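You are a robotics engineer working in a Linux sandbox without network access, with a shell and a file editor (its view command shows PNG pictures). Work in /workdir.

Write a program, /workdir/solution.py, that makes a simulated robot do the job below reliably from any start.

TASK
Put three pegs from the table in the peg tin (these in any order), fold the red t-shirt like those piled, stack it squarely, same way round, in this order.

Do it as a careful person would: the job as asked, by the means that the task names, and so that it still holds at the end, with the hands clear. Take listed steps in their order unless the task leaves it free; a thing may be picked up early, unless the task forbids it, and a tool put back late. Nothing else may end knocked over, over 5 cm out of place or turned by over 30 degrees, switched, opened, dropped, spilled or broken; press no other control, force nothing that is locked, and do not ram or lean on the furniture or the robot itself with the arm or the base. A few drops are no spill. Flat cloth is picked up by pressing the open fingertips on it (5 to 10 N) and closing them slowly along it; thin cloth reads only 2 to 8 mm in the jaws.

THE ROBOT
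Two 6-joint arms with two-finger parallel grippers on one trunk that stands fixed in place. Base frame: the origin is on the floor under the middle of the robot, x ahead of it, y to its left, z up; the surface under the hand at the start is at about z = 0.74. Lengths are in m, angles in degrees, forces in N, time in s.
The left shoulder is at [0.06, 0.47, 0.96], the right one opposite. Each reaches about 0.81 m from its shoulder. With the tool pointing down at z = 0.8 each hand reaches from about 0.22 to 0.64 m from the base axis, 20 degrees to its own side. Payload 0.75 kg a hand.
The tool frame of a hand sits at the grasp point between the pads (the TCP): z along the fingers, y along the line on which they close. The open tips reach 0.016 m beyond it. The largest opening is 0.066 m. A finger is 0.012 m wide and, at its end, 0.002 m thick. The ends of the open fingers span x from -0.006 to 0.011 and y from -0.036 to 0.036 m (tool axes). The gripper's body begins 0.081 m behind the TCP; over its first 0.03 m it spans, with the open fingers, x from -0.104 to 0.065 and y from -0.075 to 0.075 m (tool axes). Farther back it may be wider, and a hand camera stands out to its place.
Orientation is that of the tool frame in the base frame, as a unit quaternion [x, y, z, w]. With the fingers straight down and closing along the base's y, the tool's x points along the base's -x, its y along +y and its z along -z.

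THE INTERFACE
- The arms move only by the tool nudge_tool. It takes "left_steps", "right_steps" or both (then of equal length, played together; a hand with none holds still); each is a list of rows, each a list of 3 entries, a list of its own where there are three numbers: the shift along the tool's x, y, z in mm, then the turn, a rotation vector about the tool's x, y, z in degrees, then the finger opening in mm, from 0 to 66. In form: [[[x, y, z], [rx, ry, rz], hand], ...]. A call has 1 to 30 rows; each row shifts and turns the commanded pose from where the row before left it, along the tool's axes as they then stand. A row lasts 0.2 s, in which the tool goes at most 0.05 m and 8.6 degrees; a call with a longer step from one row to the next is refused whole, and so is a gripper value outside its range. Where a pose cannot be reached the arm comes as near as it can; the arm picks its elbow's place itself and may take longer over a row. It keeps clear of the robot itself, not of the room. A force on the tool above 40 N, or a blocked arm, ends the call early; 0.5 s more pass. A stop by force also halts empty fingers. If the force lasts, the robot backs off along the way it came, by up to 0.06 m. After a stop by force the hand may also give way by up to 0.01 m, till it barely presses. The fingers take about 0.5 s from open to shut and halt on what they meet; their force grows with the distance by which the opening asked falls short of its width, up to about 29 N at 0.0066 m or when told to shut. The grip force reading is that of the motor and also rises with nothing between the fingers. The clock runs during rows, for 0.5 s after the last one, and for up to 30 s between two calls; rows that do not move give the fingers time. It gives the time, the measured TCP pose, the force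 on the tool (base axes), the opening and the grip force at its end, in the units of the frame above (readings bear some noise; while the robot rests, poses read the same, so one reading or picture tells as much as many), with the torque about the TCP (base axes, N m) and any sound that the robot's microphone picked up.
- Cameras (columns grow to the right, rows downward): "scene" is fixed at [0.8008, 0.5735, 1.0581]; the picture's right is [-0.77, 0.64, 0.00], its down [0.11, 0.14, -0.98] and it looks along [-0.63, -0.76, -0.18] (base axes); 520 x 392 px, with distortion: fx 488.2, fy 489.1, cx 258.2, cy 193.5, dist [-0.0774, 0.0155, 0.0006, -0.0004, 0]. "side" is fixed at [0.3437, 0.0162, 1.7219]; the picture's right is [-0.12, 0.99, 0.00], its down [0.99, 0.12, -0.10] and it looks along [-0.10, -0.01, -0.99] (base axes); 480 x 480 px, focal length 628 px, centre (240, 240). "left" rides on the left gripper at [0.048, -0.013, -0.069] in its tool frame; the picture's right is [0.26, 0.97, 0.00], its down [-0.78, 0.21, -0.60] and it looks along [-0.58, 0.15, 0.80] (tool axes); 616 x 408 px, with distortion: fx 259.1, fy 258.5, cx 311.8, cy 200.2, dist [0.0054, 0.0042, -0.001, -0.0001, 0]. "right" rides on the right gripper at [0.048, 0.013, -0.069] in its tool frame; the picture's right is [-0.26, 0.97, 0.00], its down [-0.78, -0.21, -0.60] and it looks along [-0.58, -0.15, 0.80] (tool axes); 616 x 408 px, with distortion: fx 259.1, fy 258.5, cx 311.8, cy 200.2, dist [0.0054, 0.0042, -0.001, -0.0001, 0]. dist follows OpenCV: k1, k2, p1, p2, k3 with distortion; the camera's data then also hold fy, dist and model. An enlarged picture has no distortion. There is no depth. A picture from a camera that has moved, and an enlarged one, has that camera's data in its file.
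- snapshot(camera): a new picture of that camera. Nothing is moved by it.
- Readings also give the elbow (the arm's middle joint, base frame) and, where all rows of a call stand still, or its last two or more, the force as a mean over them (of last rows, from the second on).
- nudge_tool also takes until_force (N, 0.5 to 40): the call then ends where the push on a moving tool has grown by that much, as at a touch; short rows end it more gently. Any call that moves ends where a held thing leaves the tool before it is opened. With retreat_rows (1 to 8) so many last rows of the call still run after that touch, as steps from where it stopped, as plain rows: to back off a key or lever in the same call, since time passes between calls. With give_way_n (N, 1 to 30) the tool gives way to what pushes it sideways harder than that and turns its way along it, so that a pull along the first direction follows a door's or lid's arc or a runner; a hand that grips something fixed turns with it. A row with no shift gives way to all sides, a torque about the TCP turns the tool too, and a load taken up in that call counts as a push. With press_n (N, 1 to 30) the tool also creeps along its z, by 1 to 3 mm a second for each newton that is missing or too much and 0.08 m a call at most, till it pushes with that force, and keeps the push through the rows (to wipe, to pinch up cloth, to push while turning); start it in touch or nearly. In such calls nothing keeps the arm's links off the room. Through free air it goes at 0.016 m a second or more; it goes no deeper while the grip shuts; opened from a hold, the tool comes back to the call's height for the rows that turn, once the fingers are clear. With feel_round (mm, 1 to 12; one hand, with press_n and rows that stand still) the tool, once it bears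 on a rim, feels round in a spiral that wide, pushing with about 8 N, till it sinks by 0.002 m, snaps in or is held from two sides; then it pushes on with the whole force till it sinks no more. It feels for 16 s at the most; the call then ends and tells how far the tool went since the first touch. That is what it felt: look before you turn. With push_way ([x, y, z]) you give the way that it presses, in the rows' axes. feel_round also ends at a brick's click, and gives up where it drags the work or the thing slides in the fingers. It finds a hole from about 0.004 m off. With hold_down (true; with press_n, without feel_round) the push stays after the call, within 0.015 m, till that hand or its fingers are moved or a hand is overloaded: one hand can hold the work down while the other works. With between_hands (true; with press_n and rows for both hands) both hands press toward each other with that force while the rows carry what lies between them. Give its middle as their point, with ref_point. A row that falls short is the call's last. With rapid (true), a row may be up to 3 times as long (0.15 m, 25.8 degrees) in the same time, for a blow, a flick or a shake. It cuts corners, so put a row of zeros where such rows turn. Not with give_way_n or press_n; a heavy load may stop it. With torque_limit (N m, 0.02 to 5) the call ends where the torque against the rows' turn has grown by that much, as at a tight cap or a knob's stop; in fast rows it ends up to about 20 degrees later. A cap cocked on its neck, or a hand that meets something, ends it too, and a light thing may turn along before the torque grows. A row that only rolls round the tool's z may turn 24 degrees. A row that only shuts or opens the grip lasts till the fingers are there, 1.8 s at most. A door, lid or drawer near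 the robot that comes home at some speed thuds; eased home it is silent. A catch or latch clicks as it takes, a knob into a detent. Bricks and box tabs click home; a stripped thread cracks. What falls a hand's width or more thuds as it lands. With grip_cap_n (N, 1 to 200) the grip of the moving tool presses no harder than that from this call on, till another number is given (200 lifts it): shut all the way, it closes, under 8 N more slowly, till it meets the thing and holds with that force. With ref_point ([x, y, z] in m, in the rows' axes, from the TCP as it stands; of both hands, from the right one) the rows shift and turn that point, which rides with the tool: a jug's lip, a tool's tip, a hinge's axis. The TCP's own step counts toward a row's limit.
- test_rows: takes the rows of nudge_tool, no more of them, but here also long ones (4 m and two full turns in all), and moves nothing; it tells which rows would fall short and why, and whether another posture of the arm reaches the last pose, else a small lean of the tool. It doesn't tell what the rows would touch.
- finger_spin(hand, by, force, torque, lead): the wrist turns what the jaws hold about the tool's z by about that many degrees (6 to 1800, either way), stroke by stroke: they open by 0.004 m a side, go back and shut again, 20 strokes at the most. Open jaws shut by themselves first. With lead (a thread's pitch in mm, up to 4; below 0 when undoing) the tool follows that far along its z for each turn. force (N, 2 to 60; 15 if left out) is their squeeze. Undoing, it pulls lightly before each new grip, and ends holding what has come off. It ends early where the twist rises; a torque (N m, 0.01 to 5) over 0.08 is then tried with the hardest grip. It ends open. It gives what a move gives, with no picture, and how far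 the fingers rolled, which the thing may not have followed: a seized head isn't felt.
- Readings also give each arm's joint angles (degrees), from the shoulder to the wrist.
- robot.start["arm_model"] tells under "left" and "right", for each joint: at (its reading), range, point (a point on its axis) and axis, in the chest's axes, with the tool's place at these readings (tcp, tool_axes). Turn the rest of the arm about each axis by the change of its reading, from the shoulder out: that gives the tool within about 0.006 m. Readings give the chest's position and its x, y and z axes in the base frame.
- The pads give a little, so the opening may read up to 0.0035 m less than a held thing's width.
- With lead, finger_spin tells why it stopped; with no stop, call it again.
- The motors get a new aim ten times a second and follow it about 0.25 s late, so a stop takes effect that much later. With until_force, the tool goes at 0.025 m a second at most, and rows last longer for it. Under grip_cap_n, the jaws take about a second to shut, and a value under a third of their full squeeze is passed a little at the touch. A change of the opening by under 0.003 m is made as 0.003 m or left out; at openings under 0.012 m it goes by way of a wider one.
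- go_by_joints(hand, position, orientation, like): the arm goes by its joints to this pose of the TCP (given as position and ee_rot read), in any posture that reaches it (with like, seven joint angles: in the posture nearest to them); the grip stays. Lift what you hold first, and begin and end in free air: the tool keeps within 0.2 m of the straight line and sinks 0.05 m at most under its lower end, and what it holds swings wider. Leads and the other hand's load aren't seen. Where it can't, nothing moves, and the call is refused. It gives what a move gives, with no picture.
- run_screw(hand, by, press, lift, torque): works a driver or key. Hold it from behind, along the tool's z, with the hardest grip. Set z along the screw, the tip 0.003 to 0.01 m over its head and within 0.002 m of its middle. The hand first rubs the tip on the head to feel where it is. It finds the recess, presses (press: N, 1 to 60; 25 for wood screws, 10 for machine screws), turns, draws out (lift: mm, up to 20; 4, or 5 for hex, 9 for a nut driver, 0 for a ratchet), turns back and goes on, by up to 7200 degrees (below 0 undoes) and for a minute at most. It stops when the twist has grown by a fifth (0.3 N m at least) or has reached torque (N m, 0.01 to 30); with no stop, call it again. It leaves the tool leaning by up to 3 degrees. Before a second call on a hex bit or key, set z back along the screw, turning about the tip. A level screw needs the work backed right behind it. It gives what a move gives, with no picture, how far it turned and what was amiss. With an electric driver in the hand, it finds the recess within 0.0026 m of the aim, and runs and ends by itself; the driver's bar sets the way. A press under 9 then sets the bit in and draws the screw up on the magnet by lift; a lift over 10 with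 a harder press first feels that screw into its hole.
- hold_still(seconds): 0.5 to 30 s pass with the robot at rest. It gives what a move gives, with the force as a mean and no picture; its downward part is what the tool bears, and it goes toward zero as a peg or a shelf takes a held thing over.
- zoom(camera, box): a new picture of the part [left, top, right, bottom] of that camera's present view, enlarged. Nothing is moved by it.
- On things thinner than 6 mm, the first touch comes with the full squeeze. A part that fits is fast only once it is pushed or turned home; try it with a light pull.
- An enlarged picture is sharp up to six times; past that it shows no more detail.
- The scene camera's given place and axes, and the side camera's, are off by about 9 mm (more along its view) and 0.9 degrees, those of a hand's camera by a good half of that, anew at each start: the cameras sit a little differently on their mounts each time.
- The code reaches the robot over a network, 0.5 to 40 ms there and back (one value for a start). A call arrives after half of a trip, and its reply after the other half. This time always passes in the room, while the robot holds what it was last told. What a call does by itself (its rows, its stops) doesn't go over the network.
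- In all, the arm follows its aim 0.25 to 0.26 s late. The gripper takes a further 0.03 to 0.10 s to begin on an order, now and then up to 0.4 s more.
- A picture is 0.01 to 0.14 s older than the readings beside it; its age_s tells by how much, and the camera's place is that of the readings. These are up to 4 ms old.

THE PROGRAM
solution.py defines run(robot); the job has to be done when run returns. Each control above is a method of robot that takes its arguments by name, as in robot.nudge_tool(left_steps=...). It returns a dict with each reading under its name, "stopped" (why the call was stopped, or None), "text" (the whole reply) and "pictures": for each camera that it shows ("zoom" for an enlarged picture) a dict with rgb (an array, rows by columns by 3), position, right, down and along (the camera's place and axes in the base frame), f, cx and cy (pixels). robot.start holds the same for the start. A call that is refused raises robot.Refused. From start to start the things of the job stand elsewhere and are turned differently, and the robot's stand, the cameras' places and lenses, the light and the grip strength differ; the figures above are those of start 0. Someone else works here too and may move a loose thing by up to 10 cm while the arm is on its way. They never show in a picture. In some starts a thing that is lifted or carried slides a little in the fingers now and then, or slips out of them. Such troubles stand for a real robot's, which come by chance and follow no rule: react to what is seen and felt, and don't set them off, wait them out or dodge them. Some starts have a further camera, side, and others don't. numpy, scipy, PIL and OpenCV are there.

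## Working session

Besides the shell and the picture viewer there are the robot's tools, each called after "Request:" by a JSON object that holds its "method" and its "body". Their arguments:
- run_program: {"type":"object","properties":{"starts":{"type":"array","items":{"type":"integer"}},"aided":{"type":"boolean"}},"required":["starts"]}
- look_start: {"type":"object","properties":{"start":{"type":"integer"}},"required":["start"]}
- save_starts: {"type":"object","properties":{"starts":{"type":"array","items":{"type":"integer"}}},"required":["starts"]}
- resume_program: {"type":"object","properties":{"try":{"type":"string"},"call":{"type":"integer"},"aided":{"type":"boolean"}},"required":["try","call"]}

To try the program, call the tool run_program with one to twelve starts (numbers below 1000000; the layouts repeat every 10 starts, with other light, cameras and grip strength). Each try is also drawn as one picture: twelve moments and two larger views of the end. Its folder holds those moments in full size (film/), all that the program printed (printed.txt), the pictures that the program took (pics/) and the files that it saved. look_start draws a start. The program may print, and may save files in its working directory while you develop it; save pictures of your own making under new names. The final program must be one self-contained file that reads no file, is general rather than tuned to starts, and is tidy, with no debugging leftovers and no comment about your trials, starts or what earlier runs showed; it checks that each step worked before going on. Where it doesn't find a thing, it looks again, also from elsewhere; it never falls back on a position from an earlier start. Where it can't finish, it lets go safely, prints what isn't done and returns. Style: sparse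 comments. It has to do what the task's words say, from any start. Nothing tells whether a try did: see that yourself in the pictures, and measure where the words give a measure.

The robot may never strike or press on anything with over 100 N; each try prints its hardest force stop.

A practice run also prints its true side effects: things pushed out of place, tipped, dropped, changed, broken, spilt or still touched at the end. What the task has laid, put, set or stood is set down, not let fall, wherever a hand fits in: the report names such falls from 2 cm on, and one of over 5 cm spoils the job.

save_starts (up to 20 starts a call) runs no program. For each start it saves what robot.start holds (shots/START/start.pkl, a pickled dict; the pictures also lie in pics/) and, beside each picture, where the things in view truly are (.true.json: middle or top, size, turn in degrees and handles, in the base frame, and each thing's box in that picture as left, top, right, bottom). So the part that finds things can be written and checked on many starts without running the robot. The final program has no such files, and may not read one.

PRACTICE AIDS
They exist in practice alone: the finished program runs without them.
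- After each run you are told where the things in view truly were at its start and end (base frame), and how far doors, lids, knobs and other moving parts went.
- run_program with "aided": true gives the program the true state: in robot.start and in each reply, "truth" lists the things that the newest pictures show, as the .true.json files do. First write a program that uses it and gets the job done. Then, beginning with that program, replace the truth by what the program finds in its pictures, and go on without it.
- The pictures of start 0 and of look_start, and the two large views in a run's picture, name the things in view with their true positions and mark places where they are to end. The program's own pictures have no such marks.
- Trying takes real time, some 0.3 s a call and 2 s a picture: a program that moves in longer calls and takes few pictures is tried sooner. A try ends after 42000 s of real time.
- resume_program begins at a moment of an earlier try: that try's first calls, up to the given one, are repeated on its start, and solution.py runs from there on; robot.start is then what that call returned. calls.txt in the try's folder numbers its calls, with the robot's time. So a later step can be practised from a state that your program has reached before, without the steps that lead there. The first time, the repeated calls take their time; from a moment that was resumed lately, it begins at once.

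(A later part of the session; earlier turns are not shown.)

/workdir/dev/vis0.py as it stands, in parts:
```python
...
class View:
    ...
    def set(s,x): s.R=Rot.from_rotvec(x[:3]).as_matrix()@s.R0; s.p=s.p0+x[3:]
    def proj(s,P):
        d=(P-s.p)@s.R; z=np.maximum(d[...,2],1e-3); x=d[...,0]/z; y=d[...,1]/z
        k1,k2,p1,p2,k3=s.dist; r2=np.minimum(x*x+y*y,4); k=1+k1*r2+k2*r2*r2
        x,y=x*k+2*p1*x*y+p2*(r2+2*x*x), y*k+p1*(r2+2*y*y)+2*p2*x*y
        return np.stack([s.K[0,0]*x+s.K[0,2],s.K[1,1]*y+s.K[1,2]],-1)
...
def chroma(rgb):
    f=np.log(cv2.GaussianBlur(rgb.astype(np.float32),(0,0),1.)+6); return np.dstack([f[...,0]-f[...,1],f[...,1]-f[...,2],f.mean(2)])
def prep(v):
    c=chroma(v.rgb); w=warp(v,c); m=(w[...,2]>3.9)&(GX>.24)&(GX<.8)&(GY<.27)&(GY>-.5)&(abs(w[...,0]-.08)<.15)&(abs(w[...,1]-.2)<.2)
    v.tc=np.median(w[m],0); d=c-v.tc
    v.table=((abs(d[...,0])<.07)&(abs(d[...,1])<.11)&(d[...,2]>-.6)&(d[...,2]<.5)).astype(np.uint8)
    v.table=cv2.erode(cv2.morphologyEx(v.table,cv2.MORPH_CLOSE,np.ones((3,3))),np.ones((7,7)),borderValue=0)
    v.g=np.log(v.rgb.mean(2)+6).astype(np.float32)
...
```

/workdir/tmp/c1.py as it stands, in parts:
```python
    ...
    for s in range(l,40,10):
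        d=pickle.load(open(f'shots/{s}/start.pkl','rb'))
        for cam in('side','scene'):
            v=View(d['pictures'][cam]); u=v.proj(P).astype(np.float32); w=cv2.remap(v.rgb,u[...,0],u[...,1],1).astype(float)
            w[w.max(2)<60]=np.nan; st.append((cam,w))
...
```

View /workdir/tmp/a.png

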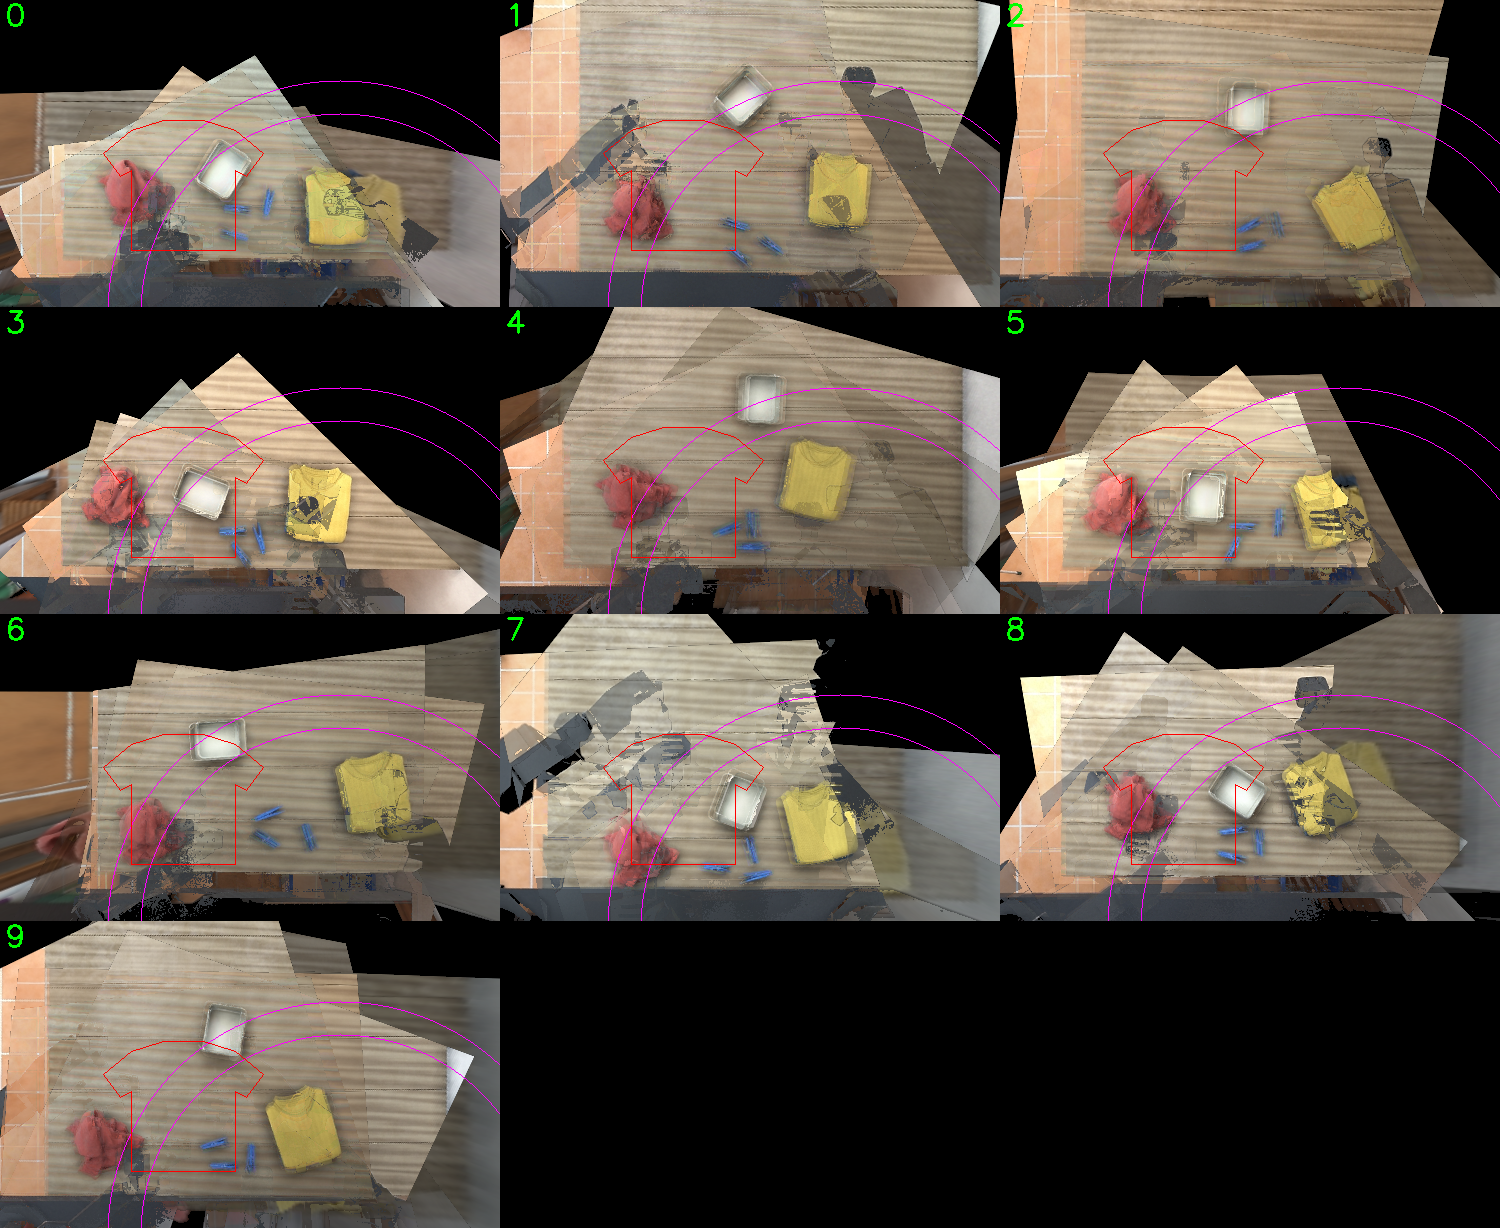

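```bash
cd /workdir; cat > tmp/c2.py <<'E'
exec(open('dev/vis0.py').read())
zs=set()
for f in glob.glob('shots/*/pics/*side.true.json'):
    for t in json.load(open(f))['things']:
        if t['name'] in('peg','folded yellow t-shirt'): zs.add((t['name'],tuple(t['foot_top_z']),tuple(t['size'])))
print(zs)
def ortho(v,c,half,res,z,ang=0):
    g=np.arange(half,-half,-res); A,B=np.meshgrid(g,g,indexing='ij'); ca,sa=np.cos(ang),np.sin(ang)
    u=v.proj(np.stack([c[0]+A*ca-B*sa,c[1]+A*sa+B*ca,A*0+z],-1)).astype(np.float32); return cv2.remap(v.rgb,u[...,0],u[...,1],cv2.INTER_CUBIC)[:,:,::-1].copy()
L=[e for e in pickle.load(open('runs/004_start1/log.pkl','rb')) if e['cam']!='scene']; x=pickle.load(open('tmp/x1.pkl','rb'))
V=[View(e['pic']) for e in L]; [v.set(k) for v,k in zip(V,x)]
top=[ortho(V[1],(.265,-.265),.06,.0003,.752,np.radians(54)),ortho(V[5],(.33,-.16),.06,.0003,.752,np.radians(71)),ortho(V[11],(.693,-.176),.12,.0006,.78),ortho(V[13],(.427,-.459),.16,.0008,.78)]
bot=[]
for s in (2,11,12,29):
    L=pickle.load(open(f'runs/007_start{s}/log.pkl','rb')); e=[e for e in L if e['cam']=='side'][-1]; t=[t for t in e['truth'] if t['name']=='red t-shirt'][0]
    o=ortho(View(e['pic']),t['centre'],.3,.0015,.745)
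    for k in range(0,400,33): cv2.line(o,(k,0),(k,6),(0,0,0)); cv2.line(o,(0,k),(6,k),(0,0,0))
    for p in t['own_corners']+[t['neck']]: cv2.circle(o,(int(200-(p[1]-t['centre'][1])/.0015),int(200-(p[0]-t['centre'][0])/.0015)),3,(0,255,0),-1)
    bot.append(o); print(t)
cv2.imwrite('tmp/a.png',np.vstack([np.hstack([i[:400,:400] for i in top]),np.hstack([i[:400,:400] for i in bot])]))
E
python tmp/c2.py
```

```text
{('folded yellow t-shirt', (0.761, 0.782), (0.189, 0.229, 0.021)), ('peg', (0.74, 0.756), (0.08, 0.009, 0.016))}
{'name': 'red t-shirt', 'centre': [0.431, 0.083, 0.746], 'corners': [[0.551, -0.139, 0.746], [0.554, 0.263, 0.745], [0.241, 0.222, 0.748], [0.269, -0.08, 0.745]], 'top_z': 0.766, 'own_corners': [[0.302, -0.053, 0.742], [0.267, 0.234, 0.743], [0.498, 0.246, 0.741], [0.55, -0.134, 0.753]], 'lies_open': 0.83, 'neck': [0.625, 0.103, 0.742]}
{'name': 'red t-shirt', 'centre': [0.446, 0.057, 0.745], 'corners': [[0.525, -0.183, 0.747], [0.579, 0.284, 0.745], [0.269, 0.233, 0.749], [0.267, -0.079, 0.751]], 'top_z': 0.768, 'own_corners': [[0.309, -0.069, 0.744], [0.283, 0.233, 0.742], [0.579, 0.284, 0.745], [0.533, -0.175, 0.748]], 'lies_open': 0.85, 'neck': [0.639, 0.033, 0.742]}
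{'name': 'red t-shirt', 'centre': [0.444, 0.059, 0.745], 'corners': [[0.571, 0.286, 0.749], [0.261, 0.226, 0.752], [0.24, -0.068, 0.744], [0.557, -0.129, 0.766]], 'top_z': 0.772, 'own_corners': [[0.241, -0.032, 0.742], [0.26, 0.224, 0.742], [0.571, 0.286, 0.749], [0.553, -0.081, 0.755]], 'lies_open': 0.85, 'neck': [0.64, 0.033, 0.742]}
{'name': 'red t-shirt', 'centre': [0.474, 0.073, 0.746], 'corners': [[0.667, -0.009, 0.743], [0.595, 0.304, 0.746], [0.268, 0.243, 0.75], [0.288, -0.068, 0.764]], 'top_z': 0.783, 'own_corners': [[0.314, -0.057, 0.751], [0.273, 0.242, 0.742], [0.603, 0.295, 0.745], [0.546, -0.081, 0.763]], 'lies_open': 0.84, 'neck': [0.669, 0.048, 0.742]}
```

View /workdir/tmp/a.png

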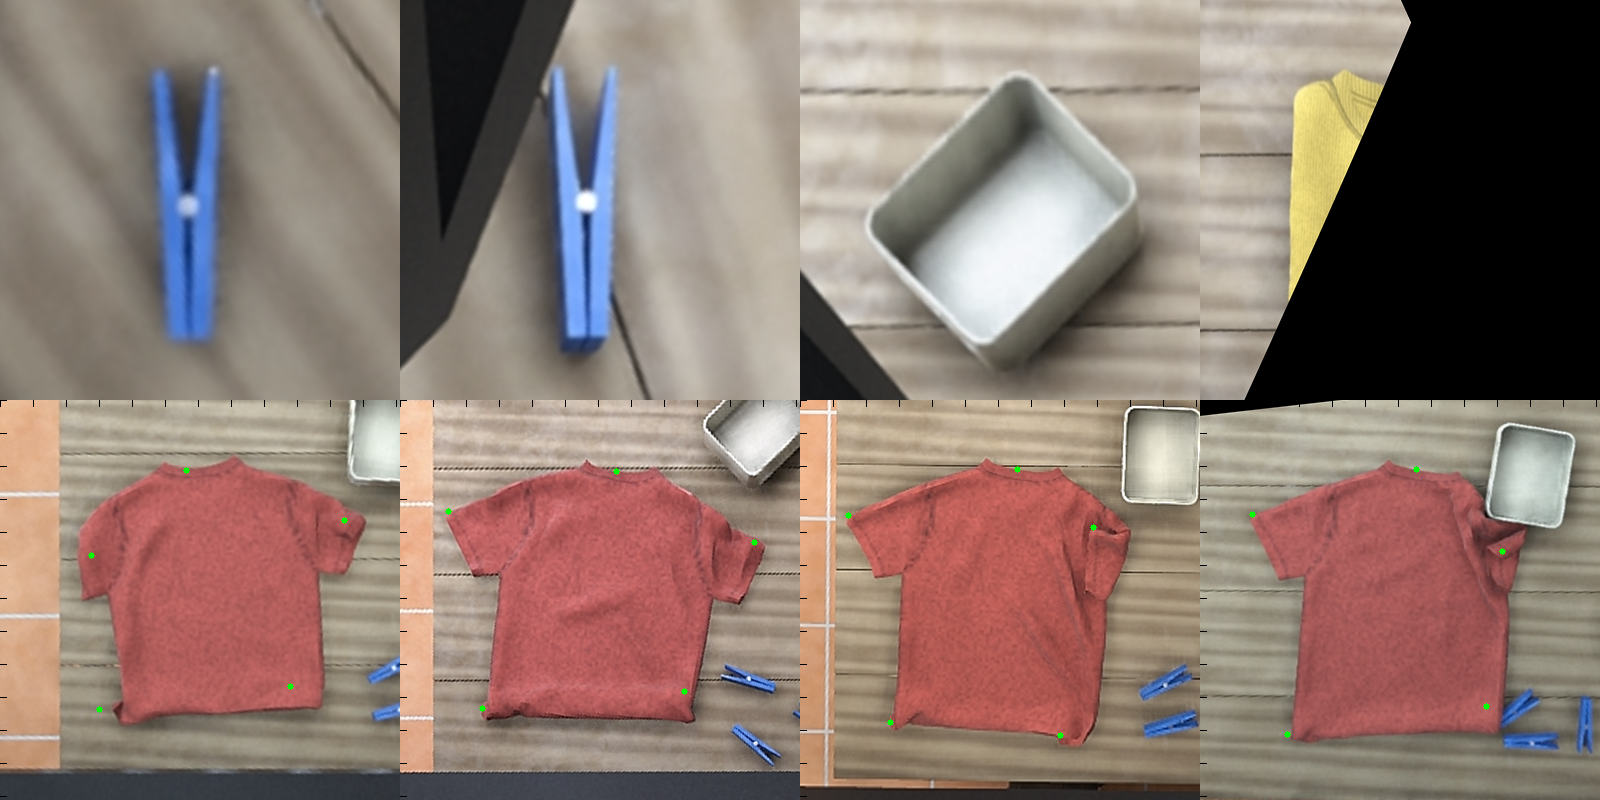

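```bash
cd /workdir; cat > tmp/c3.py <<'E'
exec(open('dev/vis0.py').read())
np.set_printoptions(precision=2,suppress=True,linewidth=200)
Hh=np.zeros((2,400,400)); tcs=[]; ims=[]
for s in range(40):
    d=pickle.load(open(f'shots/{s}/start.pkl','rb'))
    for h in('left','right'):
        v=View(d['pictures'][h]); prep(v); tcs.append(v.tc); c=(chroma(v.rgb)-v.tc).reshape(-1,3)
        k=c[:,2]>-.8
        Hh[0]+=np.histogram2d(c[k,1],c[k,0],400,[[-1.5,1.5],[-1.5,1.5]])[0]
        Hh[1]+=np.histogram2d(c[:,2],c[:,0],400,[[-3,1.5],[-1.5,1.5]])[0]
        if s%2==0 and s<30 and (h=='left')==(s%4==0): ims.append(cv2.resize(v.rgb[:,:,::-1],(320,212)))
tcs=np.array(tcs); print(np.percentile(tcs,[0,10,50,90,100],axis=0))
o=[cv2.applyColorMap(np.uint8(np.clip(np.log(1+h)*26,0,255)),cv2.COLORMAP_INFERNO) for h in Hh]; o=[cv2.resize(x,(800,600)) for x in o]
for x,r in zip(o,((-1.5,1.5),(-3,1.5))):
    for a in np.arange(-1.5,1.5,.5): cv2.line(x,(int((a+1.5)/3*800),0),(int((a+1.5)/3*800),600),(0,120,0)); cv2.putText(x,str(a),(int((a+1.5)/3*800),12),0,.4,(255,255,255))
    for a in np.arange(r[0],r[1],.5): y=int((a-r[0])/(r[1]-r[0])*600); cv2.line(x,(0,y),(800,y),(0,120,0)); cv2.putText(x,str(a),(0,y),0,.4,(255,255,255))
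cv2.imwrite('tmp/a.png',np.vstack([np.hstack(o)]+[np.hstack(ims[i*5:i*5+5]) for i in range(3)]))
E
python tmp/c3.py
```

```text
[[0.02 0.06 4.62]
 [0.04 0.1  4.82]
 [0.07 0.14 4.97]
 [0.11 0.18 5.15]
 [0.14 0.2  5.44]]
```

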